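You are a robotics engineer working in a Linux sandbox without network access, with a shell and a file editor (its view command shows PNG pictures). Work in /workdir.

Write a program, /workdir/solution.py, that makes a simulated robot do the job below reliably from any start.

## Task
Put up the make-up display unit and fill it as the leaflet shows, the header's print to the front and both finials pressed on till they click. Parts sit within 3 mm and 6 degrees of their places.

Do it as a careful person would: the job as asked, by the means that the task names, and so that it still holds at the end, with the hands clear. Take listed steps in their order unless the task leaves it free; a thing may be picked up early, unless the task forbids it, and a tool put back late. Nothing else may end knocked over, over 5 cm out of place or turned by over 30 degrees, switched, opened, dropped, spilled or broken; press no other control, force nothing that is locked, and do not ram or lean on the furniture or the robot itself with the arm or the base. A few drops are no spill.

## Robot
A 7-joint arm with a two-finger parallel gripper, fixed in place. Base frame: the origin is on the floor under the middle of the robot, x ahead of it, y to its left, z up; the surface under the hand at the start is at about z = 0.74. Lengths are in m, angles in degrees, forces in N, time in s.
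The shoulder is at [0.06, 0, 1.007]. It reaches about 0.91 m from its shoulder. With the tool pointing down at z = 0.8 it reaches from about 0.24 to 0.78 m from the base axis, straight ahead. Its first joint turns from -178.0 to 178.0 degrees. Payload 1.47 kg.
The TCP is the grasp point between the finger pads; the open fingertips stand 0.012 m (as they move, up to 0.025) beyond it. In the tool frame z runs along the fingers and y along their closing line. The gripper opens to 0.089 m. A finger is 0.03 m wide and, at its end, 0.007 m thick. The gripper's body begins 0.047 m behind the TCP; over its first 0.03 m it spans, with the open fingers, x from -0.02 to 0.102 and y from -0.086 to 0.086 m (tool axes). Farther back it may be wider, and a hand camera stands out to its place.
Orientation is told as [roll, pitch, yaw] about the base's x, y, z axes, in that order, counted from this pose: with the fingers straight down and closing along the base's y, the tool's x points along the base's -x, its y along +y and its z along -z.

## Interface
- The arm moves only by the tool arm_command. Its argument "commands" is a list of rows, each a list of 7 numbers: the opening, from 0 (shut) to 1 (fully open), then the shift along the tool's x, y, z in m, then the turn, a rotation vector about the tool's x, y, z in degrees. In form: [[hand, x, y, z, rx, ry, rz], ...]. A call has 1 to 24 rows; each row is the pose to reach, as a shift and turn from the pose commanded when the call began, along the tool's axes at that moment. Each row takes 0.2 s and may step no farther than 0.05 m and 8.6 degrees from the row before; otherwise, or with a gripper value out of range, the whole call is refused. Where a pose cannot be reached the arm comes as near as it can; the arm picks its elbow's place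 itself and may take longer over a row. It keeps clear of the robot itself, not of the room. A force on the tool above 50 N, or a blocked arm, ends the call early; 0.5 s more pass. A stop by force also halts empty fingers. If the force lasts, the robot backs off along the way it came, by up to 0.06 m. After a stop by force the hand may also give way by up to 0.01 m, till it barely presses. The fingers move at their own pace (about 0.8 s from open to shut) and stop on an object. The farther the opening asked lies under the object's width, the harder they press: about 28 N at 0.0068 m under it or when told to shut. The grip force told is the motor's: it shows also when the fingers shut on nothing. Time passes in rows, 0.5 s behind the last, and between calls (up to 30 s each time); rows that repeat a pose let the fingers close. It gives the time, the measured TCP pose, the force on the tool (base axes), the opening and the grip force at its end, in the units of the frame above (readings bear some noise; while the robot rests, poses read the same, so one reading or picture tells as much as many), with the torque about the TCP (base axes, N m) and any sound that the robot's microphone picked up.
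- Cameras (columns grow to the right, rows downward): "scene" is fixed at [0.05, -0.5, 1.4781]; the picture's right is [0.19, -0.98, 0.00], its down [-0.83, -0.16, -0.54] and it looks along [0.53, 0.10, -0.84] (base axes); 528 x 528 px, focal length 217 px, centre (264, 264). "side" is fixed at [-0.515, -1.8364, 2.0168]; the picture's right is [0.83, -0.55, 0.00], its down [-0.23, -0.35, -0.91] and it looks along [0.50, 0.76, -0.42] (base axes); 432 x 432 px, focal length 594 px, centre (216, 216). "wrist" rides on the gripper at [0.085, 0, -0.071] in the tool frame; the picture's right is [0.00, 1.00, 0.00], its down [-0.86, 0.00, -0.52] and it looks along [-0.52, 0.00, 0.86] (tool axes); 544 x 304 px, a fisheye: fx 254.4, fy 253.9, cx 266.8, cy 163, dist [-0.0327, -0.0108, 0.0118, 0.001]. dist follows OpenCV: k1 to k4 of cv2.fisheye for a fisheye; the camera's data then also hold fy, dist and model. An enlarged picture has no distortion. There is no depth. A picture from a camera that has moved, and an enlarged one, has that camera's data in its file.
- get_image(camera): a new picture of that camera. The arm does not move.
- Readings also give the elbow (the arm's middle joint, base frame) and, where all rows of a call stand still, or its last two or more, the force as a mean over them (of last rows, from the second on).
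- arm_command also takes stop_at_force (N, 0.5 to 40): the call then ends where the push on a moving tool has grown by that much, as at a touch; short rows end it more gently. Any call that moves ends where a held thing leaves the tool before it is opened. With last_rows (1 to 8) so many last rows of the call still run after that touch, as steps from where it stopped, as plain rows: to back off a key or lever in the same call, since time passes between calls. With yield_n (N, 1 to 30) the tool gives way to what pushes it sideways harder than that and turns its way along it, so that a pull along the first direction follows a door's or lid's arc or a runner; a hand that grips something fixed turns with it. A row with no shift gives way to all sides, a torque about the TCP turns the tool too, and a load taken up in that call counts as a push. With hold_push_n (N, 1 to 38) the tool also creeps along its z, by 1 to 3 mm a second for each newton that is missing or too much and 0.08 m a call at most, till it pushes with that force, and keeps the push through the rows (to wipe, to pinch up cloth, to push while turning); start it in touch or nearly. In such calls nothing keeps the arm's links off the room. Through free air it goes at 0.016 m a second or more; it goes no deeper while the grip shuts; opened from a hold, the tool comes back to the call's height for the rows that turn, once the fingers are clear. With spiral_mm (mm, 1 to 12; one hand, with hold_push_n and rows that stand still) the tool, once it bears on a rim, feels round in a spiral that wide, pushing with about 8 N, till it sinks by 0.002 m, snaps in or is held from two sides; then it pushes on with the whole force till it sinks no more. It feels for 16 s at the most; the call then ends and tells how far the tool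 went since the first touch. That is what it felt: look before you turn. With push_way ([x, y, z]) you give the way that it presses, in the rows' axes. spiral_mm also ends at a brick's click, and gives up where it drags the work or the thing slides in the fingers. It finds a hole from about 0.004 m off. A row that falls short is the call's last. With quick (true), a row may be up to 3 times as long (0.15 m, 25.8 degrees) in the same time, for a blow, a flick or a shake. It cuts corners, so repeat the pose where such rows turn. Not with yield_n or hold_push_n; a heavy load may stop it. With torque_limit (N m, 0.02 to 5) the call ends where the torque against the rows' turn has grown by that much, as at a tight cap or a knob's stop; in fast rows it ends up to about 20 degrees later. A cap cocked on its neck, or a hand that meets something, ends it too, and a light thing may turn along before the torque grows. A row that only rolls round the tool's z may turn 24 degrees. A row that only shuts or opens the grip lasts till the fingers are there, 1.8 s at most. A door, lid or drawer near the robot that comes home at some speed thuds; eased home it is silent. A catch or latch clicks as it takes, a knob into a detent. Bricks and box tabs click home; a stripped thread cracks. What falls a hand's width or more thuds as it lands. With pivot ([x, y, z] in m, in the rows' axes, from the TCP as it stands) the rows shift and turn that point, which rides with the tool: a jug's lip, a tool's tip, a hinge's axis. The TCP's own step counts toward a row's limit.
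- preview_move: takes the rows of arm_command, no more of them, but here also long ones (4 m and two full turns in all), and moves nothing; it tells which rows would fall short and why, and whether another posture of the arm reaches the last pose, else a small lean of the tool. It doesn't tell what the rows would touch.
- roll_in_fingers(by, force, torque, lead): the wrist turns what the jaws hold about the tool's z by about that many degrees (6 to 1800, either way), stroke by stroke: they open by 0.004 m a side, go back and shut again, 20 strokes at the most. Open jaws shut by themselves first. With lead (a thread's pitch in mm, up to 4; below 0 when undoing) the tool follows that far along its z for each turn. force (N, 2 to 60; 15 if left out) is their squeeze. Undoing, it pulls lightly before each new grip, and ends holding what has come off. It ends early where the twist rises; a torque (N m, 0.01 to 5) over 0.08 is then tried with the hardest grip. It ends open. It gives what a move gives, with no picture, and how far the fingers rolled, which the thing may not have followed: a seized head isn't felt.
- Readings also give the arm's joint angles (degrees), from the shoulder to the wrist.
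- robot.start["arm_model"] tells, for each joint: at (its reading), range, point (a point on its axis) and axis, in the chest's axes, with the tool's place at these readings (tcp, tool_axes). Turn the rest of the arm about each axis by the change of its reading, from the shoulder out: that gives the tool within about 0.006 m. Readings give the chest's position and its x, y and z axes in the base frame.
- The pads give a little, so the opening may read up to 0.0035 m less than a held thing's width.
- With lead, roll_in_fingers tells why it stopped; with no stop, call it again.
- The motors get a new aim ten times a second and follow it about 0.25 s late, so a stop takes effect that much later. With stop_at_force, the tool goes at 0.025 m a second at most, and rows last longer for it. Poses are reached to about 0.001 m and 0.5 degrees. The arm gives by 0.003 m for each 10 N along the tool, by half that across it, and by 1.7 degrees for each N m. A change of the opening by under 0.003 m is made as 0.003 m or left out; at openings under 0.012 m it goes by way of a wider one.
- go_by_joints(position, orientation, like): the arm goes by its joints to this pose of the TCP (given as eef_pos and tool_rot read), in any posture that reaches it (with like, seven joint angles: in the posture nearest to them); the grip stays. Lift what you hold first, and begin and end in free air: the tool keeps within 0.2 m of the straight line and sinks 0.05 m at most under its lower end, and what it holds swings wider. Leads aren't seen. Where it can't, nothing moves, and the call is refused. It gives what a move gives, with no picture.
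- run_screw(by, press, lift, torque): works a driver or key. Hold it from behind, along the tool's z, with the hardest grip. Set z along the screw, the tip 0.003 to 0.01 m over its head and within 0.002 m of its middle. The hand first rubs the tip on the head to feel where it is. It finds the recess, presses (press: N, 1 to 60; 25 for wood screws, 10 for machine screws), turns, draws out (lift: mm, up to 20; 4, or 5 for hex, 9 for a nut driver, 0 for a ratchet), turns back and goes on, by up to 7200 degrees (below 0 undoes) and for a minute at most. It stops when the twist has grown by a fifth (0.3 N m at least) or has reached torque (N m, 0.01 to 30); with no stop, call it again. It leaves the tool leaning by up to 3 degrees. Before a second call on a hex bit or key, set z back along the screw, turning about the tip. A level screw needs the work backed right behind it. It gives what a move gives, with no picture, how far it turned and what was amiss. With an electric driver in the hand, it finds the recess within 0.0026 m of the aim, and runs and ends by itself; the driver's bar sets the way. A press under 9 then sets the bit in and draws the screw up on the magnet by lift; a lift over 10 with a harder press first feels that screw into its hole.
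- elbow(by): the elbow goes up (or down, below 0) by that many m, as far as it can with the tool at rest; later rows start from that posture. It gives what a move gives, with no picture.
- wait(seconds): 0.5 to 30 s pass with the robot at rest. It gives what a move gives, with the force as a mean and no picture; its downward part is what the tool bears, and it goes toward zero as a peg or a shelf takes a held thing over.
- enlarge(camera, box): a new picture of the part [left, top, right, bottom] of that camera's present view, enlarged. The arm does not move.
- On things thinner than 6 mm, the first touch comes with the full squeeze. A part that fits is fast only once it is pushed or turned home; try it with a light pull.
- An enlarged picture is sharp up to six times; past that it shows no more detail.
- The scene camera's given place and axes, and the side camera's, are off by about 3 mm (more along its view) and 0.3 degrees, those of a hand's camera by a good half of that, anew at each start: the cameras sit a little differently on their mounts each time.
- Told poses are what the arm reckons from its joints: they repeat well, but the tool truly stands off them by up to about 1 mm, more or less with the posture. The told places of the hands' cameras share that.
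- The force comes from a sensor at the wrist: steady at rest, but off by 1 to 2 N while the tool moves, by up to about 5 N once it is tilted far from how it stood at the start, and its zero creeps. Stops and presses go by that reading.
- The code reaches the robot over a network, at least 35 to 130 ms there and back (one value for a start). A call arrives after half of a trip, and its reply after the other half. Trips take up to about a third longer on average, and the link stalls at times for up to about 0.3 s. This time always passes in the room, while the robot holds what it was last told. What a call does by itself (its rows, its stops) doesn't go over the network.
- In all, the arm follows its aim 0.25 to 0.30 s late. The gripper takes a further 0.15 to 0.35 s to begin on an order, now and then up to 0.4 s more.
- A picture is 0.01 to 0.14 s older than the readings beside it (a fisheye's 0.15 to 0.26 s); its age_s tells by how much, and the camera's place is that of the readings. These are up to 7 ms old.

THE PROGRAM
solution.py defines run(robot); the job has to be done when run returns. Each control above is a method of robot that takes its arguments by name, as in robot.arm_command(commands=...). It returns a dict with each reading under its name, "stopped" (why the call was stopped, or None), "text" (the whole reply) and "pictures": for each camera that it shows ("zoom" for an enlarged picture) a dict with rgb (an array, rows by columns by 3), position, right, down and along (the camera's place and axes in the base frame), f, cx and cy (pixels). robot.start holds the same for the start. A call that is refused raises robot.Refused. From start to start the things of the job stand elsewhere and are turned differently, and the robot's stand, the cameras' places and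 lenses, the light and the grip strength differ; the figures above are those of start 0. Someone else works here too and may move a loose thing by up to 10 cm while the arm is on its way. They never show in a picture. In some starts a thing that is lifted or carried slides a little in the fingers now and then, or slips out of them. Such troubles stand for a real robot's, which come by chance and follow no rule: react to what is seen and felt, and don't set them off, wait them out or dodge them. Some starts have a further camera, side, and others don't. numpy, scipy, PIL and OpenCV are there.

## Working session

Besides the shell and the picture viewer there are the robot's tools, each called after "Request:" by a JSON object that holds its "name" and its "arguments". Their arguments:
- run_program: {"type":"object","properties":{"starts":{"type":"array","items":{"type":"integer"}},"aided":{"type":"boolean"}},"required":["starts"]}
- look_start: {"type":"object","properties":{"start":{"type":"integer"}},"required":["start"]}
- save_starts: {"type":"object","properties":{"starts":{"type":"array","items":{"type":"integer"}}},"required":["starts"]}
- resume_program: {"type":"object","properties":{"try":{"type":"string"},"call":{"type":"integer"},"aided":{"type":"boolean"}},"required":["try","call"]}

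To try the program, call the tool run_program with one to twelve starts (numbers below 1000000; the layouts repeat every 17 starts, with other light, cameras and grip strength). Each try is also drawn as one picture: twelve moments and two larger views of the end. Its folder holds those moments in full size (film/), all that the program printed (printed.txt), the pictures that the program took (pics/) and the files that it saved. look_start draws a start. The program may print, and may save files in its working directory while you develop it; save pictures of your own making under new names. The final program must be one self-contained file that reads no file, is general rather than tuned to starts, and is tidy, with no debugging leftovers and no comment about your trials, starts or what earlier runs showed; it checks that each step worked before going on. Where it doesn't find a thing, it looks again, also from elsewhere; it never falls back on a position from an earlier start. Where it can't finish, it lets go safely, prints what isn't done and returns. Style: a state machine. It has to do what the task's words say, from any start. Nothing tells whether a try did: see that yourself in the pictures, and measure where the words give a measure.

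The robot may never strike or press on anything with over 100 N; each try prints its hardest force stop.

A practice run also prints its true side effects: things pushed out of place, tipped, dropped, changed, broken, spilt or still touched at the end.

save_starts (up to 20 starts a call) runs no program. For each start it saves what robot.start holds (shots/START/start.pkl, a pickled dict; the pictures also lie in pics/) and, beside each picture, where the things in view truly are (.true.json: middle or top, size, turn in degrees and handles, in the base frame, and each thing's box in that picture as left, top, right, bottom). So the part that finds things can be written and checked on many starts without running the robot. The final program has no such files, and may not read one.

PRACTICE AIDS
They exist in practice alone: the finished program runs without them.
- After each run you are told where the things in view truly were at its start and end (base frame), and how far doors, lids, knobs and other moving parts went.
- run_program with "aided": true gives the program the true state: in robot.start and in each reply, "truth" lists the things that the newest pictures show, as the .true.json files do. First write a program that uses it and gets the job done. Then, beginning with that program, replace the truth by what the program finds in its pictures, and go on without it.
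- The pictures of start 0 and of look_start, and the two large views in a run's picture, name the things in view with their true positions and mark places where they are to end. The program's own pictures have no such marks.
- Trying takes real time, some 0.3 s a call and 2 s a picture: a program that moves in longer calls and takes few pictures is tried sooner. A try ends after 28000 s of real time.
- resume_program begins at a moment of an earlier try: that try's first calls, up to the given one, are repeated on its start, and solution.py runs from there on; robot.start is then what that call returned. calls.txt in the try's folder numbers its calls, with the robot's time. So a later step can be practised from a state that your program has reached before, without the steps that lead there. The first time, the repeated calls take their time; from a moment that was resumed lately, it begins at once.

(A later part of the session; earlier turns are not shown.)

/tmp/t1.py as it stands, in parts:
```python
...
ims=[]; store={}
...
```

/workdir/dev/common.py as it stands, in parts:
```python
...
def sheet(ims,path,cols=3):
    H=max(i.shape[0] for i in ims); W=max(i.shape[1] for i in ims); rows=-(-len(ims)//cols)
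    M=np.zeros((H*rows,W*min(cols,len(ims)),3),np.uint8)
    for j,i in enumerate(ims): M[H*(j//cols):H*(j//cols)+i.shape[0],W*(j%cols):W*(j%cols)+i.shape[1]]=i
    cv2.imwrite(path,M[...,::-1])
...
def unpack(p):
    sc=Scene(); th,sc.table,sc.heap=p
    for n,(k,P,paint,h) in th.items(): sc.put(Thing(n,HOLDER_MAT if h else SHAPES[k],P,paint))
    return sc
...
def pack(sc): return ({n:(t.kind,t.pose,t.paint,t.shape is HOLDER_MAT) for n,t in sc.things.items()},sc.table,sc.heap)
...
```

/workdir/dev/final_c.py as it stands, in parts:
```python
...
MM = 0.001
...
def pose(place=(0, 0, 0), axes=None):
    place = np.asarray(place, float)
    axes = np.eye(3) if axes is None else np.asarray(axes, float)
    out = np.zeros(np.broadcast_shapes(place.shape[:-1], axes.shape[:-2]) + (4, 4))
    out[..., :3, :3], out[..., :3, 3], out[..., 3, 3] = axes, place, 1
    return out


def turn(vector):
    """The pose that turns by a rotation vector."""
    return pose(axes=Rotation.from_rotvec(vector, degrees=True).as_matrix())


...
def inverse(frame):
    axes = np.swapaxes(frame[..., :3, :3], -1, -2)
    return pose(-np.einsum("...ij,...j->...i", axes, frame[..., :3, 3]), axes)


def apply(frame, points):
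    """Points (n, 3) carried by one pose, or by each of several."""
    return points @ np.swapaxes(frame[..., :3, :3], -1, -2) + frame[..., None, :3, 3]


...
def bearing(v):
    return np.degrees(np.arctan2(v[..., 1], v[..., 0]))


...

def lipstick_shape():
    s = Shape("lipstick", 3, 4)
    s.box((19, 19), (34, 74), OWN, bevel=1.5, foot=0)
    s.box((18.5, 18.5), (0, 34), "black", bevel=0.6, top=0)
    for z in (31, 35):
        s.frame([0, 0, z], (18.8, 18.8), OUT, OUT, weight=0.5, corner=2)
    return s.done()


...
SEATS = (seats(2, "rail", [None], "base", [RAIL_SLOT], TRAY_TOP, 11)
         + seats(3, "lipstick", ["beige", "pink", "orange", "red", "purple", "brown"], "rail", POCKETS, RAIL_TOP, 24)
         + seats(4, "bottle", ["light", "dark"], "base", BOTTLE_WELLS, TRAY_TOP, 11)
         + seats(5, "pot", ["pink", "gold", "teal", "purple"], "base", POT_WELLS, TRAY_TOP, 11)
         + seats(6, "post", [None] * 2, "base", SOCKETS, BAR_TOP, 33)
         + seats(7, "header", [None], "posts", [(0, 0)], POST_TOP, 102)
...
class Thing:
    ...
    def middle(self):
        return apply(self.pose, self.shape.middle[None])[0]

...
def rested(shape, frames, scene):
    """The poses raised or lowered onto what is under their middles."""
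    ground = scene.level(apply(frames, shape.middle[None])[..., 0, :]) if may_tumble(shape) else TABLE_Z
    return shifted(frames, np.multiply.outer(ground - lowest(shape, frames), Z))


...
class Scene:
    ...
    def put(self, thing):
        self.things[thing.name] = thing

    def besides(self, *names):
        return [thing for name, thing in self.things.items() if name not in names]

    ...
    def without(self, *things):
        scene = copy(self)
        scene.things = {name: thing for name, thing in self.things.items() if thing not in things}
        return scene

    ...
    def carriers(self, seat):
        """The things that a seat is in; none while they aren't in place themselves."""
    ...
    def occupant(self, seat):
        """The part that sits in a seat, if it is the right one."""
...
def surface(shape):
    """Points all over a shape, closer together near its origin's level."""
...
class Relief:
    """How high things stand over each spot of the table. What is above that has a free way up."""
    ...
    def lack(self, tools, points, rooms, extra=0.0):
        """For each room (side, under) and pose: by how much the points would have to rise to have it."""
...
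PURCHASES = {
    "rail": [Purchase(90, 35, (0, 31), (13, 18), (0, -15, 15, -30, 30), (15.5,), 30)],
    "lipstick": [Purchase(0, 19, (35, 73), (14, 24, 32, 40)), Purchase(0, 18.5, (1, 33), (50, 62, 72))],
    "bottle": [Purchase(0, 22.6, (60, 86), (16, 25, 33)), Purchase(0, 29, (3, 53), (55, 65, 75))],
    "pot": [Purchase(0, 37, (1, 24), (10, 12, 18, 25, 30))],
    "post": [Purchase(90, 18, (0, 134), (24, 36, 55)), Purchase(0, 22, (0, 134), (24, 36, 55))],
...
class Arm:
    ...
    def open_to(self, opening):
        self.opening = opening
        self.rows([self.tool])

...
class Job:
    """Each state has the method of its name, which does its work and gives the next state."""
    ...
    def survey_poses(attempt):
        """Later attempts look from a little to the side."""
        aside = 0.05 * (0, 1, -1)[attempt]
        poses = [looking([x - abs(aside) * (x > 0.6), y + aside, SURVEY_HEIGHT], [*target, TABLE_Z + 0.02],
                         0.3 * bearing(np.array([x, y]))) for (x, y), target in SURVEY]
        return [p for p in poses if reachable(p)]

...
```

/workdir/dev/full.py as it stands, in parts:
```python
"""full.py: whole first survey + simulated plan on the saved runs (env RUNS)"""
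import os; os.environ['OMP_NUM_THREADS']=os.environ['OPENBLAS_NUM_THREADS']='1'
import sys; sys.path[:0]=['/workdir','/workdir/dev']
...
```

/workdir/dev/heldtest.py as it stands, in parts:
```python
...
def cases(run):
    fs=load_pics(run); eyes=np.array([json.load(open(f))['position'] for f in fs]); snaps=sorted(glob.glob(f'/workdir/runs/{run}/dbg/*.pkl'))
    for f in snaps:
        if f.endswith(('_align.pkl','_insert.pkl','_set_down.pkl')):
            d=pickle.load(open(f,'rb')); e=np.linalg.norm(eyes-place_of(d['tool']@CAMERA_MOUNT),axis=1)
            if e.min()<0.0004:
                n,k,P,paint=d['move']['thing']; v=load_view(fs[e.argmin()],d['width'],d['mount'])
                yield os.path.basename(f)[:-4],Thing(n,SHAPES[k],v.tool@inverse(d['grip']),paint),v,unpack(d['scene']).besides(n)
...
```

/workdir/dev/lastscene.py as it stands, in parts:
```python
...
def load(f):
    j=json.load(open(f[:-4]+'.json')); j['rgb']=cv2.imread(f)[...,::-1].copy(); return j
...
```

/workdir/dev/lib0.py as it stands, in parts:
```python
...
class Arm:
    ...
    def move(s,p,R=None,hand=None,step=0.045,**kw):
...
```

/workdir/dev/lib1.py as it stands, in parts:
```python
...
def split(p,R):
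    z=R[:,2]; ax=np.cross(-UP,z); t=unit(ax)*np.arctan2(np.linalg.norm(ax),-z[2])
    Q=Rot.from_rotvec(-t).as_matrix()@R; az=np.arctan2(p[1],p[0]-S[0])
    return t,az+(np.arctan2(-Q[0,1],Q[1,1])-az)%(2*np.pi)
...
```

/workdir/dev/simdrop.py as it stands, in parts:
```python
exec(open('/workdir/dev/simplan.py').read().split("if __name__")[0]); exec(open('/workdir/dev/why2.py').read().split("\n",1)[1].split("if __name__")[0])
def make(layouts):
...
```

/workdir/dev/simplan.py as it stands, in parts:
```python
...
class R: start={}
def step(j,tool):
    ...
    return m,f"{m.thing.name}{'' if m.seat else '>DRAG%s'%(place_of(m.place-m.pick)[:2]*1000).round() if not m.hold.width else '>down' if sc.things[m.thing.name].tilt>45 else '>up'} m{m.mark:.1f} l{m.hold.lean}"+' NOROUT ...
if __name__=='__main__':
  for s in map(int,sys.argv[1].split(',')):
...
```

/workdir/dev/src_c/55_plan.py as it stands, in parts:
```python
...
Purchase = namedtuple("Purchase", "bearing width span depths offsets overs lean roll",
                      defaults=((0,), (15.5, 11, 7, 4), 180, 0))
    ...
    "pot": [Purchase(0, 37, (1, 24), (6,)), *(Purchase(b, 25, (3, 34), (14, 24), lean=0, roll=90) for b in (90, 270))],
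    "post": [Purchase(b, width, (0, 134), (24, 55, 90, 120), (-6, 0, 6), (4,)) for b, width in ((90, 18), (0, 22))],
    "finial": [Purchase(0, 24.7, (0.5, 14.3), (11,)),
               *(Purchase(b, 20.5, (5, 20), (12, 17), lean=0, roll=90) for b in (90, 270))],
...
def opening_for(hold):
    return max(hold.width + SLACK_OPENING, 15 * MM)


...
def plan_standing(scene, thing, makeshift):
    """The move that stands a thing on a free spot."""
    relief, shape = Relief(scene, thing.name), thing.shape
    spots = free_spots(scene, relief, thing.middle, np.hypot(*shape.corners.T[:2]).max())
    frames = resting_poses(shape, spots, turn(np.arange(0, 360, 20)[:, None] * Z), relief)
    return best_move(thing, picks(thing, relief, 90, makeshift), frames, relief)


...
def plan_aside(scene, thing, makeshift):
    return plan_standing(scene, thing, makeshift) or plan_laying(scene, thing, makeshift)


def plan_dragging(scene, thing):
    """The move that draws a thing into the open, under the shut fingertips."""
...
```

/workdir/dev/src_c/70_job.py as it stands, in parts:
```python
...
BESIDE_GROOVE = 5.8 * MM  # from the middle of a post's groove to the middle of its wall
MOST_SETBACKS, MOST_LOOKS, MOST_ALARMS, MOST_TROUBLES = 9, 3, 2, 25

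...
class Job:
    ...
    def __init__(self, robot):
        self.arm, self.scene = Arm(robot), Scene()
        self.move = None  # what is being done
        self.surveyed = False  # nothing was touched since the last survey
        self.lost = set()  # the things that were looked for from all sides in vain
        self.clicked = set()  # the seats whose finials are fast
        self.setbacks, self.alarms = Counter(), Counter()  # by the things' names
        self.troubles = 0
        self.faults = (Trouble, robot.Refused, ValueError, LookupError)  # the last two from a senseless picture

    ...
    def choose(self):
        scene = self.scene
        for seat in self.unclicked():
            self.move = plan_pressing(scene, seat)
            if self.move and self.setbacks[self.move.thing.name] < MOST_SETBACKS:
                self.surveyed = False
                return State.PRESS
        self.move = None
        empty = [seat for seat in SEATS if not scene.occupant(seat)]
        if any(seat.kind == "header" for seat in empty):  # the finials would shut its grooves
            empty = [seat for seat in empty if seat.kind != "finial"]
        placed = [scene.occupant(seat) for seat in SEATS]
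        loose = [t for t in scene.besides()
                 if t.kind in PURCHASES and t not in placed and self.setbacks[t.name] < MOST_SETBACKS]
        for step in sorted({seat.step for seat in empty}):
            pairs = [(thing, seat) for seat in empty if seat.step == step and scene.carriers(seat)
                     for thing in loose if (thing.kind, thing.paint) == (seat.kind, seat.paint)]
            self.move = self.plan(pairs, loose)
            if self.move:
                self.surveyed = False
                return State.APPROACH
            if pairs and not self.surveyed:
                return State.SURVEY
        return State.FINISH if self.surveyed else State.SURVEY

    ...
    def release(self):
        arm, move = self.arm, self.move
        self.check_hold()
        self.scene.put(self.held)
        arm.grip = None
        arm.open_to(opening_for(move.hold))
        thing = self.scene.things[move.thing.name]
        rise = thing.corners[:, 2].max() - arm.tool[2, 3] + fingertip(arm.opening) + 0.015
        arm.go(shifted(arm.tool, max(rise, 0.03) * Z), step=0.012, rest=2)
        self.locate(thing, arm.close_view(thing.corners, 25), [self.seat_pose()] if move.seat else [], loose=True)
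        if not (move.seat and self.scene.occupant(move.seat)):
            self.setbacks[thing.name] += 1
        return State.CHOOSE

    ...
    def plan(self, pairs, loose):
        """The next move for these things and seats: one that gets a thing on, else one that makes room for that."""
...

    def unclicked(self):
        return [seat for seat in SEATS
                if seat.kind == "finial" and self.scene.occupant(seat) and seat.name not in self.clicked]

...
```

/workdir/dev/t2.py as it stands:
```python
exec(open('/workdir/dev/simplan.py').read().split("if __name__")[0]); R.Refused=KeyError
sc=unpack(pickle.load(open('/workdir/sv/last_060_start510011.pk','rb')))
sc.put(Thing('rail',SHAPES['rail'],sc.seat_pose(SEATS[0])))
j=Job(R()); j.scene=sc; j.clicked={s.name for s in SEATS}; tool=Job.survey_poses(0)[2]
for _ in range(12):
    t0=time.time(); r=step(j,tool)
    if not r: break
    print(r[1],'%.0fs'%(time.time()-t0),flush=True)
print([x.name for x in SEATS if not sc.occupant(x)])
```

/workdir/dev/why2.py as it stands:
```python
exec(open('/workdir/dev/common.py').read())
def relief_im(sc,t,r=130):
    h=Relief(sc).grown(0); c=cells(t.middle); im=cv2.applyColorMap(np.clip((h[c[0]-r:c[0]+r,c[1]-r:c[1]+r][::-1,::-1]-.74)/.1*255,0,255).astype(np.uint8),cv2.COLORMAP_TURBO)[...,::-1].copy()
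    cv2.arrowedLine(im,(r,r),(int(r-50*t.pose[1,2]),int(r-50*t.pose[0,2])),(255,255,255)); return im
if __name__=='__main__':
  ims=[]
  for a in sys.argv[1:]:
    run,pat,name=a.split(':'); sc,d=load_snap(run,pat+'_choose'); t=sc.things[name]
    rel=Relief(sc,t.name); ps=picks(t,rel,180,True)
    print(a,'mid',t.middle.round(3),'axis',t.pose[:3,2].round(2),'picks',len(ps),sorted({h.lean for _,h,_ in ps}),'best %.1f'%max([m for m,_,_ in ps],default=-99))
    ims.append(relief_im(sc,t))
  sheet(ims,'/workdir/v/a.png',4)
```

```bash
cd /workdir && cat > dev/simdrop2.py <<'E'
"""drops onto the base; make | test [ids]"""
import os; os.environ['OMP_NUM_THREADS']=os.environ['OPENBLAS_NUM_THREADS']='1'
exec(open('/workdir/dev/simplan.py').read().split("if __name__")[0]); exec(open('/workdir/dev/why2.py').read().split("\n",1)[1].split("if __name__")[0]); R.Refused=KeyError
from multiprocessing import Pool
cv2.setNumThreads(1)
def make(f):
    s=int(f.split('start')[1][:-3]); rng=np.random.default_rng(s); j=Job(R()); j.scene=sc=unpack(pickle.load(open(f,'rb'))); j.clicked={x.name for x in SEATS}; tool=Job.survey_poses(0)[2]; cases=[]
    for _ in range(40):
        r=step(j,tool)
        if not r: break
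        m=r[0]; t=m.thing
        if not m.seat or t.kind in('header','rail') or rng.random()>{'lipstick':.2,'pot':.25,'bottle':.5,'post':.8,'finial':.8}[t.kind]: continue
        rel=Relief(sc,t.name); pts=surface(t.shape)
        for _ in range(5000):
            p=apply(sc.things['base'].pose,rng.uniform([-.14,-.1,0],[.14,.1,0])[None])[0]
            tilt=rng.choice([0,90,180],p={'pot':[.4,.4,.2],'finial':[.4,.4,.2]}.get(t.kind,[0,1,0]))
            if t.kind=='finial' and tilt==180: tilt=144
            P=rested(t.shape,pose(p)@turn(rng.uniform(0,360)*Z)@turn(tilt*X)@turn(90*rng.integers(4)*Z)@pose(-t.shape.middle),sc)
            if rel.lack(P[None],pts,[(0,0)]).max()<0.5*MM:
                d=pack(sc); d[0][t.name]=(t.kind,P,t.paint,False); cases.append((s,t.name,d)); break
    return cases
def test(i):
    s,name,d=CASES[i]; j=Job(R()); j.scene=sc=unpack(d); j.clicked={x.name for x in SEATS}; t=sc.things[name]; out=[]; im=relief_im(sc,t,90)
    before=[x for x in SEATS if sc.occupant(x)]
    for o in sc.besides(name):
        if o.kind in PURCHASES and not any(sc.occupant(x) is o for x in SEATS) and np.linalg.norm(o.middle-t.middle)>0.15: j.setbacks[o.name]=99
    done=False; t0=time.time()
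    for _ in range(20):
        r=step(j,Job.survey_poses(0)[2])
        if not r: break
        out.append(r[1]); done=all(map(sc.occupant,before)) and any(sc.occupant(x) is sc.things[name] for x in SEATS)
        if done: break
    cv2.putText(im,str(i),(3,12),0,0.45,(255,255,255))
    own=apply(inverse(sc.things['base'].pose),t.middle[None])[0]*1000
    return done,f"{i} L{s%17} {name} tilt {t.tilt:.0f} at {own.round()} {time.time()-t0:.0f}s {'' if done else 'FAIL'} {out}",im
if sys.argv[1]=='make':
    with Pool(2) as p: cases=sum(p.map(make,sorted(glob.glob('/workdir/sv/full_04*.pk'))),[])
    pickle.dump(cases,open('/workdir/sv/basedrops.pkl','wb')); print(len(cases))
else:
    CASES=pickle.load(open('/workdir/sv/basedrops.pkl','rb')); ims=[]; ids=list(map(int,sys.argv[2:])) or range(len(CASES))
    with Pool(2) as p:
        for done,txt,im in p.imap(test,ids):
            print(txt,flush=True)
            if not done: ims.append(im)
    print(len(ims),'of',len(ids),'fail')
    if ims: sheet(ims,'/workdir/v/a.png',7)
E
python3 dev/simdrop2.py make && python3 dev/simdrop2.py test > v/base0.txt; grep -c . v/base0.txt; grep -i fail v/base0.txt | cut -c1-200
```

```text
111
112
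5 L0 right finial tilt 90 at [-91.  26.  36.] 9s FAIL []
10 L1 left finial tilt 90 at [-4. 91. 58.] 12s FAIL []
29 L4 left finial tilt 144 at [14. 51. 59.] 14s FAIL []
30 L4 right finial tilt 0 at [-125.   91.   56.] 6s FAIL []
37 L5 left finial tilt 144 at [-46.  89.  59.] 15s FAIL []
45 L6 right finial tilt 90 at [109.  30.  36.] 11s FAIL ['right finial>DRAG[-20.   3.] m-1.2 l0']
55 L8 left finial tilt 90 at [-26.  89.  59.] 11s FAIL []
64 L9 right finial tilt 144 at [  1. -46.  37.] 7s FAIL []
73 L10 left finial tilt 90 at [-114.   94.   59.] 16s FAIL []
74 L10 right finial tilt 0 at [85. 27. 34.] 10s FAIL []
88 L12 left finial tilt 90 at [  2. -51.  36.] 9s FAIL []
110 L16 right finial tilt 0 at [-109.   26.   34.] 9s FAIL []
12 of 111 fail
```

View /workdir/v/a.png

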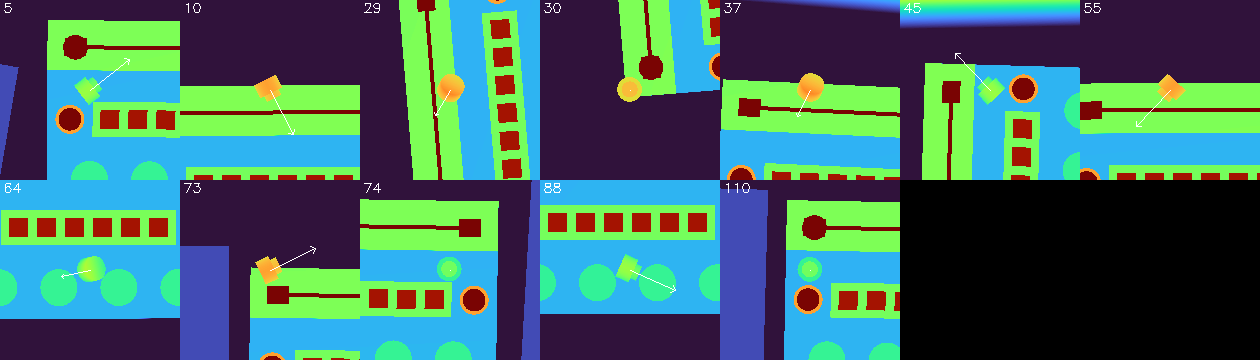

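```bash
cd /workdir && cut -c1-210 v/base0.txt | grep -v FAIL | grep -E "DRAG|post" | head -50; cat dev/inject.py; cat dev/mkresume.py; cat src/60_arm.py
```

```text
2 L0 left post tilt 90 at [78. 91. 55.] 3s  ['left post>up m6.1 l75', 'left post m12.7 l0']
3 L0 right post tilt 90 at [132.  70.  57.] 2s  ['right post>up m2.3 l75', 'right post m13.0 l0']
8 L1 left post tilt 90 at [118.  81.  55.] 2s  ['left post>up m4.6 l90', 'left post m12.9 l0']
9 L1 right post tilt 90 at [117.  91.  57.] 2s  ['right post>up m4.8 l90', 'right post m13.1 l0']
15 L2 left post tilt 90 at [-35.  73.  57.] 2s  ['left post>up m5.4 l75', 'left post m13.0 l0']
16 L2 right post tilt 90 at [103.  55.  55.] 2s  ['right post>up m6.0 l75', 'right post m12.7 l0']
20 L3 left post tilt 90 at [31. 54. 55.] 5s  ['left post>down m5.4 l105', 'left post>up m5.8 l75', 'left post m12.4 l0']
21 L3 right post tilt 90 at [34. 70. 55.] 1s  ['right post>up m2.3 l90', 'right post m12.2 l0']
27 L4 left post tilt 90 at [59. 87. 56.] 1s  ['left post m2.4 l30']
28 L4 right post tilt 90 at [18. 93. 57.] 2s  ['right post>up m5.9 l75', 'right post m12.7 l0']
35 L5 left post tilt 90 at [-68.  89.  57.] 2s  ['left post>up m6.7 l75', 'left post m13.1 l0']
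36 L5 right post tilt 90 at [ 8. 94. 57.] 2s  ['right post>up m5.3 l75', 'right post m13.0 l0']
43 L6 right post tilt 90 at [-22.  71.  57.] 2s  ['right post>up m5.3 l75', 'right post m12.7 l0']
44 L6 left finial tilt 90 at [124. -62.  36.] 9s  ['left finial>DRAG[-30. -63.] m6.6 l0', 'left finial m-4.4 l90']
48 L7 left post tilt 90 at [-116.   56.   56.] 1s  ['left post m3.8 l15']
49 L7 right post tilt 90 at [118.  52.  57.] 2s  ['right post>up m3.6 l75', 'right post m13.1 l0']
54 L8 left post tilt 90 at [21. 82. 55.] 2s  ['left post>up m6.2 l75', 'left post m12.8 l0']
61 L9 left post tilt 90 at [31. 72. 55.] 2s  ['left post>up m4.4 l75', 'left post m12.8 l0']
62 L9 right post tilt 90 at [-47.  75.  57.] 2s  ['right post>up m5.6 l75', 'right post m13.0 l0']
72 L10 left post tilt 90 at [88. 83. 55.] 2s  ['left post>up m5.1 l75', 'left post m12.8 l0']
80 L11 left post tilt 90 at [-131.   53.   57.] 1s  ['left post m2.1 l30']
81 L11 right post tilt 90 at [-27.  62.  57.] 3s  ['right post>up m5.6 l75', 'right post m13.0 l0']
83 L11 right finial tilt 90 at [-37. -95.  36.] 8s  ['right finial>DRAG[ 0. 95.] m6.0 l0', 'right finial m-5.5 l90']
87 L12 right post tilt 90 at [51. 74. 55.] 1s  ['right post>up m2.7 l90', 'right post m12.7 l0']
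90 L13 left post tilt 90 at [-68.  80.  55.] 2s  ['left post>up m4.6 l90', 'left post m12.5 l0']
91 L13 right post tilt 90 at [127. -77.  35.] 4s  ['right post>down m5.8 l105', 'right post>up m5.8 l75', 'right post m13.0 l0']
96 L14 right post tilt 90 at [-52.  88.  57.] 2s  ['right post>up m5.2 l75', 'right post m13.0 l0']
103 L15 left post tilt 90 at [88. 82. 57.] 2s  ['left post>up m5.8 l75', 'left post m13.1 l0']
104 L15 right post tilt 90 at [-13.  63.  57.] 3s  ['right post>down m5.9 l105', 'right post m2.1 l30']
109 L16 right post tilt 90 at [50. 83. 57.] 2s  ['right post>up m6.6 l75', 'right post m13.0 l0']
# practice only: lets go of some things on the way
import random as _random
_rng=_random.Random(); _dropped=set(); _DROP=dict(lipstick=.2,pot=.2,bottle=.25,finial=.0,post=.25,rail=.3,header=.0)
_travel=Job.travel
def travel(self,goal,opening=None):
    arm=self.arm
    if arm.grip is None or self.move.thing.name in _dropped: return _travel(self,goal,opening)
    _dropped.add(self.move.thing.name)
    if _rng.random()>_DROP[self.move.thing.kind]: return _travel(self,goal,opening)
    go=arm.go
    def dropgo(*stops,rest=0,step=ROW_STEP):
        if not rest: return go(*stops,rest=rest,step=step)
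        f=_rng.random()*0.75; k=max(1,int(f*len(stops))); go(*stops[:k]); arm.opening=min(arm.width+0.012,0.088)
        note(f'@@ DROP {self.move.thing.name} at {f:.2f} {_desc(self.held.pose)}'); arm.rows([arm.tool]*3); arm.open_to(0); raise Trouble('(practice drop) '+self.move.thing.name)
    arm.go=dropgo
    try: _travel(self,goal,opening)
    finally: del arm.go
Job.travel=travel
MOST_TROUBLES=40
import sys,base64,glob
run,n=sys.argv[1],int(sys.argv[2]); f=sorted(glob.glob(f'/workdir/runs/{run}/dbg/{n:04d}_{sys.argv[3]}.pkl'))[0]
open('/workdir/dev/_resume.py','w').write(f"""import base64 as _b64
_S=_pickle.loads(_b64.b64decode({base64.b64encode(open(f,'rb').read())!r}))
_init=Job.__init__
def _ji(self,robot):
    _init(self,robot); sc=self.scene; th,sc.table,sc.heap=_S['scene']; sc.grey=_S['grey']; robot.n={n}
    for n,(k,P,paint,h) in th.items(): sc.put(Thing(n,HOLDER_MAT if h else SHAPES[k],P,paint))
    self.arm.mount,self.arm.grip,self.arm.opening=_S['mount'],_S['grip'],_S['opening']; m=_S['move']
    if 'eef_pos' not in robot.start: self.arm.reply=robot.wait(seconds=0.5)
    if m: self.move=Move(Thing(m['thing'][0],SHAPES[m['thing'][1]],*m['thing'][2:]),Hold(*m['hold']),m['pick'],m['place'],next((s for s in SEATS if s.name==m['seat']),None),0)
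    self.arm.wide_view()
Job.__init__=_ji
Job.start=lambda self: State.{sys.argv[3].upper()}
""")


# ------------------------------------------------------------- moving the arm

ROW_STEP, ROW_TURN, MOST_ROWS = 0.046, 8.0, 24
CLEAR_HEIGHT = 1.1
PRESS_STEP = 3 * MM
ELBOW_DRIFT, WOUND_UP = 20, 70  # of the third joint: from where the elbow is raised, and where that won't do


class Trouble(Exception):
    """Something isn't as it should be; the text says what."""


class Arm:
    def __init__(self, robot):
        self.robot, self.reply, self.mount = robot, robot.start, CAMERA_MOUNT
        self.opening = FULL_OPENING
        self.grip = None  # the tool's pose in the axes of the thing that it holds
        self.clicks = 0  # heard so far
        self._lens = None

    @property
    def tool(self):
        axes = Rotation.from_euler("xyz", self.reply["tool_rot"], degrees=True).as_matrix()
        return pose(self.reply["eef_pos"], axes) @ FINGERS_DOWN

    @property
    def width(self):
        return self.reply["gripper_width"]

    @property
    def drift(self):
        """Straight moves let the elbow wander, till the joints reach their ends."""
        return abs(self.reply["joint angles"][2])

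    def rows(self, poses, **options):
        """One call through these poses; tells whether it got to the last one unhindered."""
        steps = inverse(self.tool) @ np.asarray(poses)
        rows = np.c_[np.full(len(steps), self.opening / FULL_OPENING), place_of(steps), turn_of(steps)]
        self.reply = self.robot.arm_command(commands=rows.tolist(), **options)
        self.clicks += any(sound in str(self.reply.get("heard")) for sound in ("snap", "click"))
        distance, angle = apart(self.tool, poses[-1])
        return not self.reply["stopped"] and distance < 0.006 and angle < 2.5

    def follow(self, path, step=ROW_STEP, rest=0, **options):
        """Goes along a path of poses that lie close together."""
        while True:
            picked, last = [], self.tool
            while len(picked) < MOST_ROWS - rest and len(path):
                distance, angle = apart(last, path[:60])
                count = max(1, np.logical_and.accumulate((distance <= step) & (angle <= ROW_TURN)).sum())
                last, path = path[count - 1], path[count:]
                picked.append(last)
            if not self.rows(picked + [last] * rest * (not len(path)), **options):
                return False
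            if not len(path):
                return True

    def within_reach(self, poses):
        return drawn_in(poses, np.zeros(3) if self.grip is None else place_of(inverse(self.grip)))

    def _path(self, stops, step):
        stops = [self.tool, *stops]
        return self.within_reach(np.concatenate([line(a, b, step, 2) for a, b in zip(stops, stops[1:])]))

    def go(self, *stops, rest=0, step=ROW_STEP):
        """Goes straight from stop to stop in free air."""
        there = self.follow(self._path(stops, step / 4), step, rest)
        if not (there or self.reply["stopped"]) and apart(self.tool, stops[-1])[0] < 0.02:
            there = self.follow(self._path(stops[-1:], step / 4), step, rest)
        if not there:
            raise Trouble(f"the arm didn't get where it should ({self.reply['stopped'] or 'it fell short'})")

    def come_down_to(self, goal, **options):
        """Goes level till it is over the goal, and then straight down."""
        self.go(shifted(goal, (self.tool[2, 3] - goal[2, 3]) * Z), goal, **options)

    def feel(self, stops, force, step, rest=0):
        """Creeps from stop to stop till it is there or touches; tells whether it touched."""
        self.follow(self._path(stops, 0.99 * step), step, rest, stop_at_force=force)
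        return bool(self.reply["stopped"])

    def worm_down(self, force):
        """Pushes down, feeling round for the hole if it bears on a rim."""
        tool = self.tool
        self.rows([tool] * 4, hold_push_n=force, spiral_mm=3, push_way=(-tool[2, :3]).tolist())

    def wipe(self, way, force):
        """Goes sideways while it keeps pushing down."""
        tool = self.tool
        self.rows(shifted(tool, np.outer(np.linspace(0, 1, MOST_ROWS), way * [1, 1, 0])), hold_push_n=force,
                  push_way=(-tool[2, :3]).tolist())

    def press(self, most):
        """Pushes down harder step by step till it clicks, and lets up again; tells whether it clicked.

        The arm gives under the load, also sideways, so each step aims at the first place anew.
        """
        start, clicks, zero = self.tool, self.clicks, self.reply["wrist_force"][2]
        wound = np.eye(4)  # how far the commanded pose has got ahead of the tool
        for _ in range(MOST_ROWS):
            goal = shifted(start, (self.tool[2, 3] - start[2, 3] - PRESS_STEP) * Z)
            wound = wound @ inverse(self.tool) @ goal
            self.rows([goal] * 2)
            if (self.clicks > clicks or self.reply["stopped"] or self.reply["wrist_force"][2] - zero > most
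                    or start[2, 3] - self.tool[2, 3] > 0.016):
                break
        if not self.reply["stopped"]:
            self.rows(line(self.tool, self.tool @ inverse(wound), 0.01, 2))
        return self.clicks > clicks

    def open_to(self, opening):
        self.opening = opening
        self.rows([self.tool])

    def withdraw(self):
        """Goes up and then in toward the shoulder, each as far as the arm can."""
        self.follow(line(self.tool, shifted(self.tool, max(CLEAR_HEIGHT - self.tool[2, 3], 0) * Z), 0.01, 2))
        inner = 0.45 * heading(bearing(place_of(self.tool))) + CLEAR_HEIGHT * Z
        self.follow(line(self.tool, shifted(self.tool, inner - place_of(self.tool)), 0.01, 2))

    def jump(self, goal):
        """Goes by the joints into the posture that the plans count on, if it may. Needs free air."""
        angles = Rotation.from_matrix((goal @ FINGERS_DOWN)[:3, :3]).as_euler("xyz", degrees=True)
        try:
            self.reply = self.robot.go_by_joints(position=place_of(goal).tolist(), orientation=angles.tolist(),
                                                 like=posture(goal).angles.tolist())
        except self.robot.Refused:
            return False
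        return not self.reply["stopped"]

    def keep_elbow_up(self):
        if self.drift > ELBOW_DRIFT:
            self.reply = self.robot.elbow(by=0.2)

    def wide_view(self):
        self._lens = self.robot.get_image(camera="wrist")["pictures"]["wrist"]
        return View(self._lens, self.width, self.mount)

    def close_view(self, points=None, margin=15):
        """An enlarged picture that takes in the points, or else the whole middle of the view."""
        wide = View(self._lens, self.width, self.mount)
        wide.camera = self.tool @ self.mount
        size = np.array(wide.rgb.shape[1::-1])
        half, centre = size.min() // 2 - 2, wide.centre
        if points is not None:
            pixels = np.clip(wide.project(points), 0, size)
            half = min(half, max(48, np.ptp(pixels, axis=0).max() / 2 + margin))
            centre = (pixels.min(0) + pixels.max(0)) / 2
        centre = np.clip(centre, half, size - half)
        box = [int(v) for v in (*(centre.round() - int(half)), *(centre.round() + int(half)))]
        return View(self.robot.enlarge(camera="wrist", box=box)["pictures"]["zoom"], self.width, self.mount)
```

```bash
cd /workdir && python3 - <<'E'
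p='src/55_plan.py'; s=open(p).read()
s=s.replace('''    "post": [Purchase(b, width, (0, 134), (24, 55, 90, 120), (-6, 0, 6), (4,)) for b, width in ((90, 18), (0, 22))],
''','''    "post": [Purchase(b, width, (0, 134), (24, 55, 90, 120, 140, 150), (-6, 0, 6), (4,))
             for b, width in ((90, 18), (0, 22))],
''')
open(p,'w').write(s)
p='src/70_job.py'; s=open(p).read()
s=s.replace('''        self.clicked = set()  # the seats whose finials are fast
''','''        self.clicked = set()  # the seats whose finials are fast
        self.wedged = set()  # the fallen things for which seats are being cleared
''')
s=s.replace('''        for step in sorted({seat.step for seat in empty}):
            pairs = [(thing, seat) for seat in empty if seat.step == step and scene.carriers(seat)
                     for thing in loose if (thing.kind, thing.paint) == (seat.kind, seat.paint)]
            self.move = self.plan(pairs, loose)
''','''        for step in sorted({seat.step for seat in empty}):
            pairs = [(thing, seat) for seat in empty if seat.step == step and scene.carriers(seat)
                     for thing in loose if (thing.kind, thing.paint) == (seat.kind, seat.paint)]
            self.move = (self.plan_freeing(t for t in loose if t.name in self.wedged) or self.plan(pairs, loose)
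                         or self.plan_freeing(t for t in dict(pairs) if self.surveyed))
''')
s=s.replace('''    def unclicked(self):
''','''    def plan_freeing(self, things):
        """The move that gets one of the things out from among seated parts or, till there is one, lifts such a part."""
        scene = self.scene
        seated = [scene.occupant(seat) for seat in SEATS if seat.kind in ("lipstick", "bottle", "pot")]
        for thing in things:
            near = sorted(filter(None, seated), key=lambda other: np.linalg.norm((other.middle - thing.middle)[:2]))
            for count in range(min(len(near), MOST_LIFTED) + 1):
                cleared = scene.without(*near[:count])
                if move := plan_aside(cleared, thing, True) or plan_dragging(cleared, thing):
                    self.wedged.add(thing.name)
                    return plan_standing(scene, near[count - 1], False) if count else move
            self.wedged.discard(thing.name)
        return None

    def unclicked(self):
''')
s=s.replace('''        self.scene.put(self.held)
        arm.grip = None
        arm.open_to(opening_for(move.hold))
''','''        self.scene.put(self.held)
        self.wedged.discard(move.thing.name)
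        arm.grip = None
        arm.open_to(opening_for(move.hold))
''')
s=s.replace("MOST_SETBACKS, MOST_LOOKS, MOST_ALARMS, MOST_TROUBLES = 9, 3, 2, 25","MOST_SETBACKS, MOST_LOOKS, MOST_ALARMS, MOST_TROUBLES, MOST_LIFTED = 9, 3, 2, 25, 6")
open(p,'w').write(s)
p='dev/simdrop2.py'; s=open(p).read()
s=s.replace('''            if rel.lack(P[None],pts,[(0,0)]).max()<0.5*MM:''','''            if os.environ.get('TROUGH'):
                B=sc.things['base'].pose; p=apply(B,np.array([[rng.uniform(-.12,.12),rng.choice([rng.uniform(.02,.036),rng.uniform(-.04,-.03)],p=[.7,.3]),0]]))[0]
                P=rested(t.shape,pose(p)@turn((bearing(B[:3,0])+90+180*rng.integers(2)+rng.normal()*2)*Z)@turn(tilt*X)@turn(90*rng.integers(4)*Z)@pose(-t.shape.middle),sc)
            if rel.lack(P[None],pts,[(0,0)]).max()<0.5*MM:''').replace("'/workdir/sv/basedrops.pkl'","f'/workdir/sv/basedrops{os.environ.get(\"TROUGH\",\"\")}.pkl'")
open(p,'w').write(s)
E
python3 dev/t2.py; TROUGH=1 python3 dev/simdrop2.py make; TROUGH=1 python3 dev/simdrop2.py test > v/tr1.txt; cut -c1-250 v/tr1.txt
```

```text
right post>down m5.8 l90 6s
right post>up m5.8 l75 1s
right post m13.0 l0 1s
header m12.3 l0 1s
left finial m11.9 l0 1s
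right finial m11.9 l0 1s
[]
122
Still running in the background as job /tmp/bash_jobs.1000/fd661688c918 (pid 10032).
```

```bash
cd /workdir; cut -c1-330 v/tr1.txt | sed 's/lipstick/L/g; s/finial/F/g; s/bottle/B/g'
```

```text
0 L0 orange L tilt 90 at [-24.  34.  34.] 28s FAIL ['orange L>DRAG[  0. -75.] m4.2 l0']
1 L0 light B tilt 90 at [-110.   30.   39.] 18s  ['light B>down m-5.1 l135', 'light B m3.3 l30']
2 L0 pink pot tilt 0 at [-106.  -40.   36.] 1s  ['pink pot m8.8 l0']
3 L0 gold pot tilt 0 at [ 93. -39.  36.] 1s  ['gold pot m2.2 l0']
4 L0 purple pot tilt 180 at [118. -36.  36.] 8s  ['purple pot>down m6.1 l150', 'purple pot>up m6.1 l60', 'purple pot m10.5 l0']
5 L0 left post tilt 90 at [-17.  30.  33.] 76s FAIL ['red L>up m7.3 l0', 'left post>DRAG[ 3. 35.] m1.5 l0', 'light B>up m12.6 l0', 'beige L>up m10.9 l15', 'pink L>up m10.9 l15', 'left post>DRAG[ 0. 70.] m3.5 l0', 'left post>up m5.1 l90', 'left post>up m13.1 l0', 'left post>up m13.1 l0', 'left post>up m1
6 L0 right post tilt 90 at [-39.  31.  35.] 170s FAIL ['right post>DRAG[2. 4.] m-0.9 l0', 'purple L>up m7.4 l0', 'light B>up m10.8 l15', 'red L>up m10.7 l15', 'orange L>up m11.0 l15', 'beige L>up m8.5 l0', 'pink L>up m13.1 l0', 'right post>DRAG[ -9. -12.] m2.1 l0', 'dark B>up m12.7 l0
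7 L0 left F tilt 0 at [-119.  -35.   34.] 44s FAIL ['light B>up m10.7 l15', 'left F>up m8.9 l0', 'left F>up m12.5 l0', 'left F>up m12.5 l0', 'left F>up m12.5 l0', 'left F>up m12.5 l0', 'left F>up m12.5 l0', 'left F>up m12.5 l0', 'left F>up m12.5 l0', 'left F>up m12.5 l0', 'l
8 L0 right F tilt 0 at [-59. -40.  34.] 16s FAIL ['right F>DRAG[-40.   3.] m1.4 l0']
9 L1 pink L tilt 90 at [-16.  32.  33.] 26s FAIL ['pink L>DRAG[ -3. -40.] m3.1 l0']
10 L1 light B tilt 90 at [113. -37.  38.] 3s  ['light B>up m1.1 l75', 'light B m12.6 l0']
11 L1 right post tilt 90 at [-81. -33.  35.] 2s  ['right post>up m2.6 l45', 'right post m13.1 l0']
12 L1 right F tilt 0 at [107. -33.  34.] 36s FAIL ['dark B>up m11.0 l15', 'right F>up m4.6 l0', 'right F>up m12.5 l0', 'right F>up m12.5 l0', 'right F>up m12.5 l0', 'right F>up m12.5 l0', 'right F>up m12.5 l0', 'right F>up m12.5 l0', 'right F>up m12.5 l0', 'right F>up m12.5 
13 L2 pink L tilt 90 at [ 39. -34.  33.] 11s  ['pink L>down m4.4 l90', 'pink L>up m4.4 l90', 'pink L m13.1 l0']
14 L2 purple L tilt 90 at [-14. -33.  33.] 16s  ['purple L>down m0.9 l90', 'purple L>up m4.3 l90', 'purple L m9.6 l15']
15 L2 dark B tilt 90 at [110.  28.  38.] 58s  ['left post>up m13.0 l0', 'dark B>down m-1.3 l135', 'dark B m1.4 l30']
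16 L2 teal pot tilt 90 at [ 32. -40.  42.] 12s  ['teal pot>down m5.3 l90', 'teal pot>up m5.3 l75', 'teal pot m9.2 l0']
17 L2 left post tilt 90 at [56. 25. 33.] 67s FAIL ['brown L>up m7.9 l15', 'purple L>up m10.8 l15', 'left post>DRAG[ 6. 34.] m-1.5 l0', 'dark B>up m13.1 l0', 'left post>DRAG[   0. -100.] m3.3 l0', 'left post>up m2.3 l60', 'left post>up m13.1 l0', 'left post>up m13.1 l0', 'left post>up m13.1 l0', 'left post>up m
18 L2 left F tilt 0 at [94. 24. 34.] 42s FAIL ['dark B>up m11.0 l15', 'left F>DRAG[-32. -68.] m-2.4 l0', 'left F>up m11.8 l0', 'left F>up m12.5 l0', 'left F>up m12.5 l0', 'left F>up m12.5 l0', 'left F>up m12.5 l0', 'left F>up m12.5 l0', 'left F>up m12.5 l0', 'left F>up m12.5
19 L2 right F tilt 0 at [98. 23. 34.] 36s FAIL ['dark B>up m11.0 l15', 'right F>DRAG[-24. -66.] m2.6 l0', 'right F>up m10.6 l0', 'right F>up m12.5 l0', 'right F>up m12.5 l0', 'right F>up m12.5 l0', 'right F>up m12.5 l0', 'right F>up m12.5 l0', 'right F>up m12.5 l0', 'right F
20 L3 light B tilt 90 at [-23.  28.  39.] 53s FAIL ['beige L>up m10.9 l15', 'light B>DRAG[  0. 105.] m6.2 l0', 'light B>down m5.7 l120', 'light B>up m6.6 l60', 'light B>up m13.1 l0', 'light B>up m13.1 l0', 'light B>up m13.1 l0', 'light B>up m13.1 l0', 'light B>up m13.1 l0', 'li
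21 L3 pink pot tilt 90 at [-97. -40.  42.] 15s  ['pink pot>down m6.2 l90', 'pink pot>up m6.2 l60', 'pink pot m12.1 l0']
22 L3 left post tilt 90 at [91. 33. 33.] 2s  ['left post>up m-2.4 l90', 'left post m12.4 l0']
23 L3 right post tilt 90 at [64. 29. 33.] 31s FAIL []
24 L3 left F tilt 144 at [-105.   26.   37.] 56s FAIL ['right F m10.8 l0', 'light B>up m10.7 l15', 'left F>DRAG[-73.  61.] m3.5 l0', 'left F>down m8.7 l105', 'left F>down m12.5 l90', 'left F>down m12.5 l90', 'left F>down m12.5 l90', 'left F>down m12.5 l90', 'left F>down m12.5 l90
25 L3 right F tilt 144 at [-101.   28.   37.] 19s  ['right F>DRAG[ 0. 80.] m0.7 l0', 'right F>down m-3.0 l150', 'right F m-3.0 l75']
26 L4 purple L tilt 90 at [117.  27.  34.] 2s  ['purple L>up m3.8 l75', 'purple L m7.8 l0']
27 L4 dark B tilt 90 at [119.  29.  39.] 18s  ['dark B>down m3.2 l105', 'dark B m1.6 l30']
28 L4 pink pot tilt 90 at [110. -40.  43.] 12s  ['pink pot>down m6.2 l90', 'pink pot>up m6.2 l60', 'pink pot m8.8 l15']
29 L4 gold pot tilt 180 at [101. -39.  37.] 11s  ['gold pot>down m6.1 l150', 'gold pot>up m6.1 l60', 'gold pot m10.5 l0']
30 L4 left post tilt 90 at [-88. -33.  33.] 80s  ['light B>up m9.5 l15', 'left post>DRAG[75.  7.] m-2.3 l0', 'teal pot>up m8.2 l0', 'gold pot>up m8.3 l15', 'left post>DRAG[ 40. -86.] m-2.3 l0', 'light B m8.0 l15', 'gold pot m10.5 l0', 'teal pot m10.5 l0', 'left post>DRAG[ 4. -3.] m6.0 l0', 'left post>down m3.9 l90', 'l
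31 L4 right post tilt 90 at [-74.  32.  35.] 115s FAIL ['orange L>up m7.8 l0', 'light B>up m9.0 l15', 'pink L>up m11.0 l15', 'beige L>up m11.4 l15', 'right post>DRAG[25. -2.] m0.5 l0', 'right post>DRAG[94. 16.] m-2.1 l0', 'right post>DRAG[25.  0.] m3.1 l0', 'dark B>up m13.1 l0', 'brown L>up 
32 L4 left F tilt 0 at [-118.   29.   34.] 14s FAIL []
33 L4 right F tilt 0 at [-98.  24.  34.] 49s FAIL ['pink L>up m7.3 l0', 'beige L>up m9.5 l15', 'light B>up m11.2 l15', 'right F>DRAG[-13. -48.] m1.5 l0', 'right F>up m3.6 l15', 'right F>up m12.5 l0', 'right F>up m12.5 l0', 'right F>up m12.5 l0', 'right F>up m12.5 l0', 'right 
34 L5 purple L tilt 90 at [90. 23. 33.] 79s FAIL ['gold pot m6.0 l15', 'left post m13.0 l0']
35 L5 brown L tilt 90 at [115.  24.  33.] 11s  ['left post>up m13.0 l0', 'brown L>up m3.2 l60', 'brown L m10.8 l0']
36 L5 red L tilt 90 at [ 31. -38.  33.] 11s  ['red L>down m5.9 l90', 'red L>up m5.9 l45', 'red L m9.0 l15']
37 L5 orange L tilt 90 at [-59.  26.  34.] 19s  ['orange L>DRAG[  0. 110.] m-2.7 l0', 'orange L>down m5.9 l90', 'orange L>up m5.9 l45', 'orange L m7.2 l0']
38 L5 light B tilt 90 at [ -9. -38.  38.] 16s  ['light B>DRAG[ -46. -100.] m4.7 l0', 'light B>up m3.5 l75', 'light B m12.7 l0']
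39 L5 dark B tilt 90 at [107.  29.  39.] 15s  ['left post>up m13.0 l0', 'dark B>up m-0.2 l45', 'dark B m12.8 l0']
40 L5 left post tilt 90 at [ 81. -33.  35.] 7s  ['left post>down m4.2 l90', 'left post>up m5.9 l75', 'left post m13.0 l0']
41 L5 right post tilt 90 at [ -2. -34.  33.] 76s FAIL ['teal pot>up m7.1 l0', 'gold pot>up m7.1 l0', 'red L>up m7.2 l0', 'right post>DRAG[-60.  -5.] m-2.3 l0', 'right post>up m5.7 l75', 'right post>up m13.0 l0', 'right post>up m13.1 l0', 'right post>up m13.1 l0', 'right post>up m13.1 l0', 'right post>up m13.1 l0', 'right 
42 L5 left F tilt 0 at [ 11. -37.  34.] 34s FAIL ['teal pot>up m9.0 l15', 'left F>up m3.6 l0', 'left F>up m12.3 l0', 'left F>up m12.5 l0', 'left F>up m12.5 l0', 'left F>up m12.5 l0', 'left F>up m12.5 l0', 'left F>up m12.5 l0', 'left F>up m12.5 l0', 'left F>up m12.5 l0', 'teal pot
43 L6 beige L tilt 90 at [-79. -36.  34.] 10s  ['beige L>down m5.6 l90', 'beige L>up m5.6 l75', 'beige L m13.0 l0']
44 L6 pink L tilt 90 at [-42.  24.  34.] 23s FAIL ['pink L>DRAG[65.  6.] m3.2 l0']
45 L6 light B tilt 90 at [119. -39.  38.] 8s  ['light B>down m6.9 l90', 'light B m2.3 l30']
46 L6 pink pot tilt 90 at [-118.  -37.   43.] 12s  ['pink pot>down m6.2 l90', 'pink pot>up m6.2 l60', 'pink pot m11.8 l0']
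47 L6 purple pot tilt 0 at [ 96. -40.  36.] 1s  ['purple pot m5.5 l15']
48 L6 left post tilt 90 at [117.  31.  35.] 4s  ['left post>down m5.9 l105', 'left post m2.4 l30']
49 L6 right post tilt 90 at [-100.   25.   35.] 8s  ['right post>down m5.8 l90', 'right post>up m5.8 l75', 'right post m12.8 l0']
50 L6 left F tilt 144 at [-71.  28.  37.] 22s  ['left F>DRAG[-110.   10.] m2.4 l0', 'left F>down m0.3 l120', 'left F m0.8 l30']
51 L6 right F tilt 90 at [-107.  -31.   36.] 56s FAIL ['light B>up m10.9 l15', 'right F>down m3.3 l90', 'right F>down m11.2 l90', 'right F>down m12.5 l90', 'right F>down m12.5 l90', 'right F>down m12.5 l90', 'right F>down m12.5 l90', 'right F>down m12.5 l90', 'right F>down m12.5 
52 L7 beige L tilt 90 at [106.  34.  33.] 66s  ['beige L>DRAG[-6. 14.] m3.0 l0', 'purple pot m7.1 l15', 'right post m13.1 l0', 'beige L>DRAG[-16. -94.] m3.5 l0', 'beige L>up m3.8 l60', 'beige L m13.1 l0']
53 L7 orange L tilt 90 at [-53.  34.  34.] 26s  ['purple L m13.1 l0', 'orange L>DRAG[-10. 115.] m1.0 l0', 'orange L>down m6.0 l120', 'orange L>up m6.0 l45', 'orange L m13.1 l0']
54 L7 red L tilt 90 at [78. 30. 34.] 48s FAIL ['right post m13.1 l0']
55 L7 left post tilt 90 at [-96.  32.  35.] 9s  ['left post>down m5.9 l90', 'left post m2.8 l15']
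56 L7 right post tilt 90 at [119.  25.  35.] 7s  ['right post>down m5.9 l90', 'right post>up m5.9 l75', 'right post m13.0 l0']
57 L7 right F tilt 90 at [-97. -33.  36.] 43s FAIL ['light B>up m10.8 l15', 'right F>down m-5.1 l135', 'right F>down m11.2 l90', 'right F>up m1.6 l15', 'right F>up m12.5 l0', 'right F>up m12.5 l0', 'right F>up m12.5 l0', 'right F>up m12.5 l0', 'right F>up m12.5 l0', 'right F
58 L8 pink L tilt 90 at [-3. 24. 34.] 73s  ['red L>up m10.9 l15', 'pink L>DRAG[ 0. 50.] m4.2 l0', 'red L m9.4 l15', 'pink L>DRAG[ 0. 30.] m4.2 l0', 'pink L>DRAG[  0. 115.] m4.2 l0', 'pink L>up m5.5 l45', 'pink L m13.1 l0']
59 L8 light B tilt 90 at [-20.  30.  39.] 86s  ['red L>up m7.2 l0', 'pink L>up m7.2 l0', 'orange L>up m13.1 l0', 'light B>DRAG[-1.  5.] m6.8 l0', 'beige L>up m13.1 l0', 'light B>DRAG[ 0. 40.] m6.8 l0', 'beige L m13.1 l0', 'pink L m9.4 l15', 'orange L m9.0 l15', 'red
```

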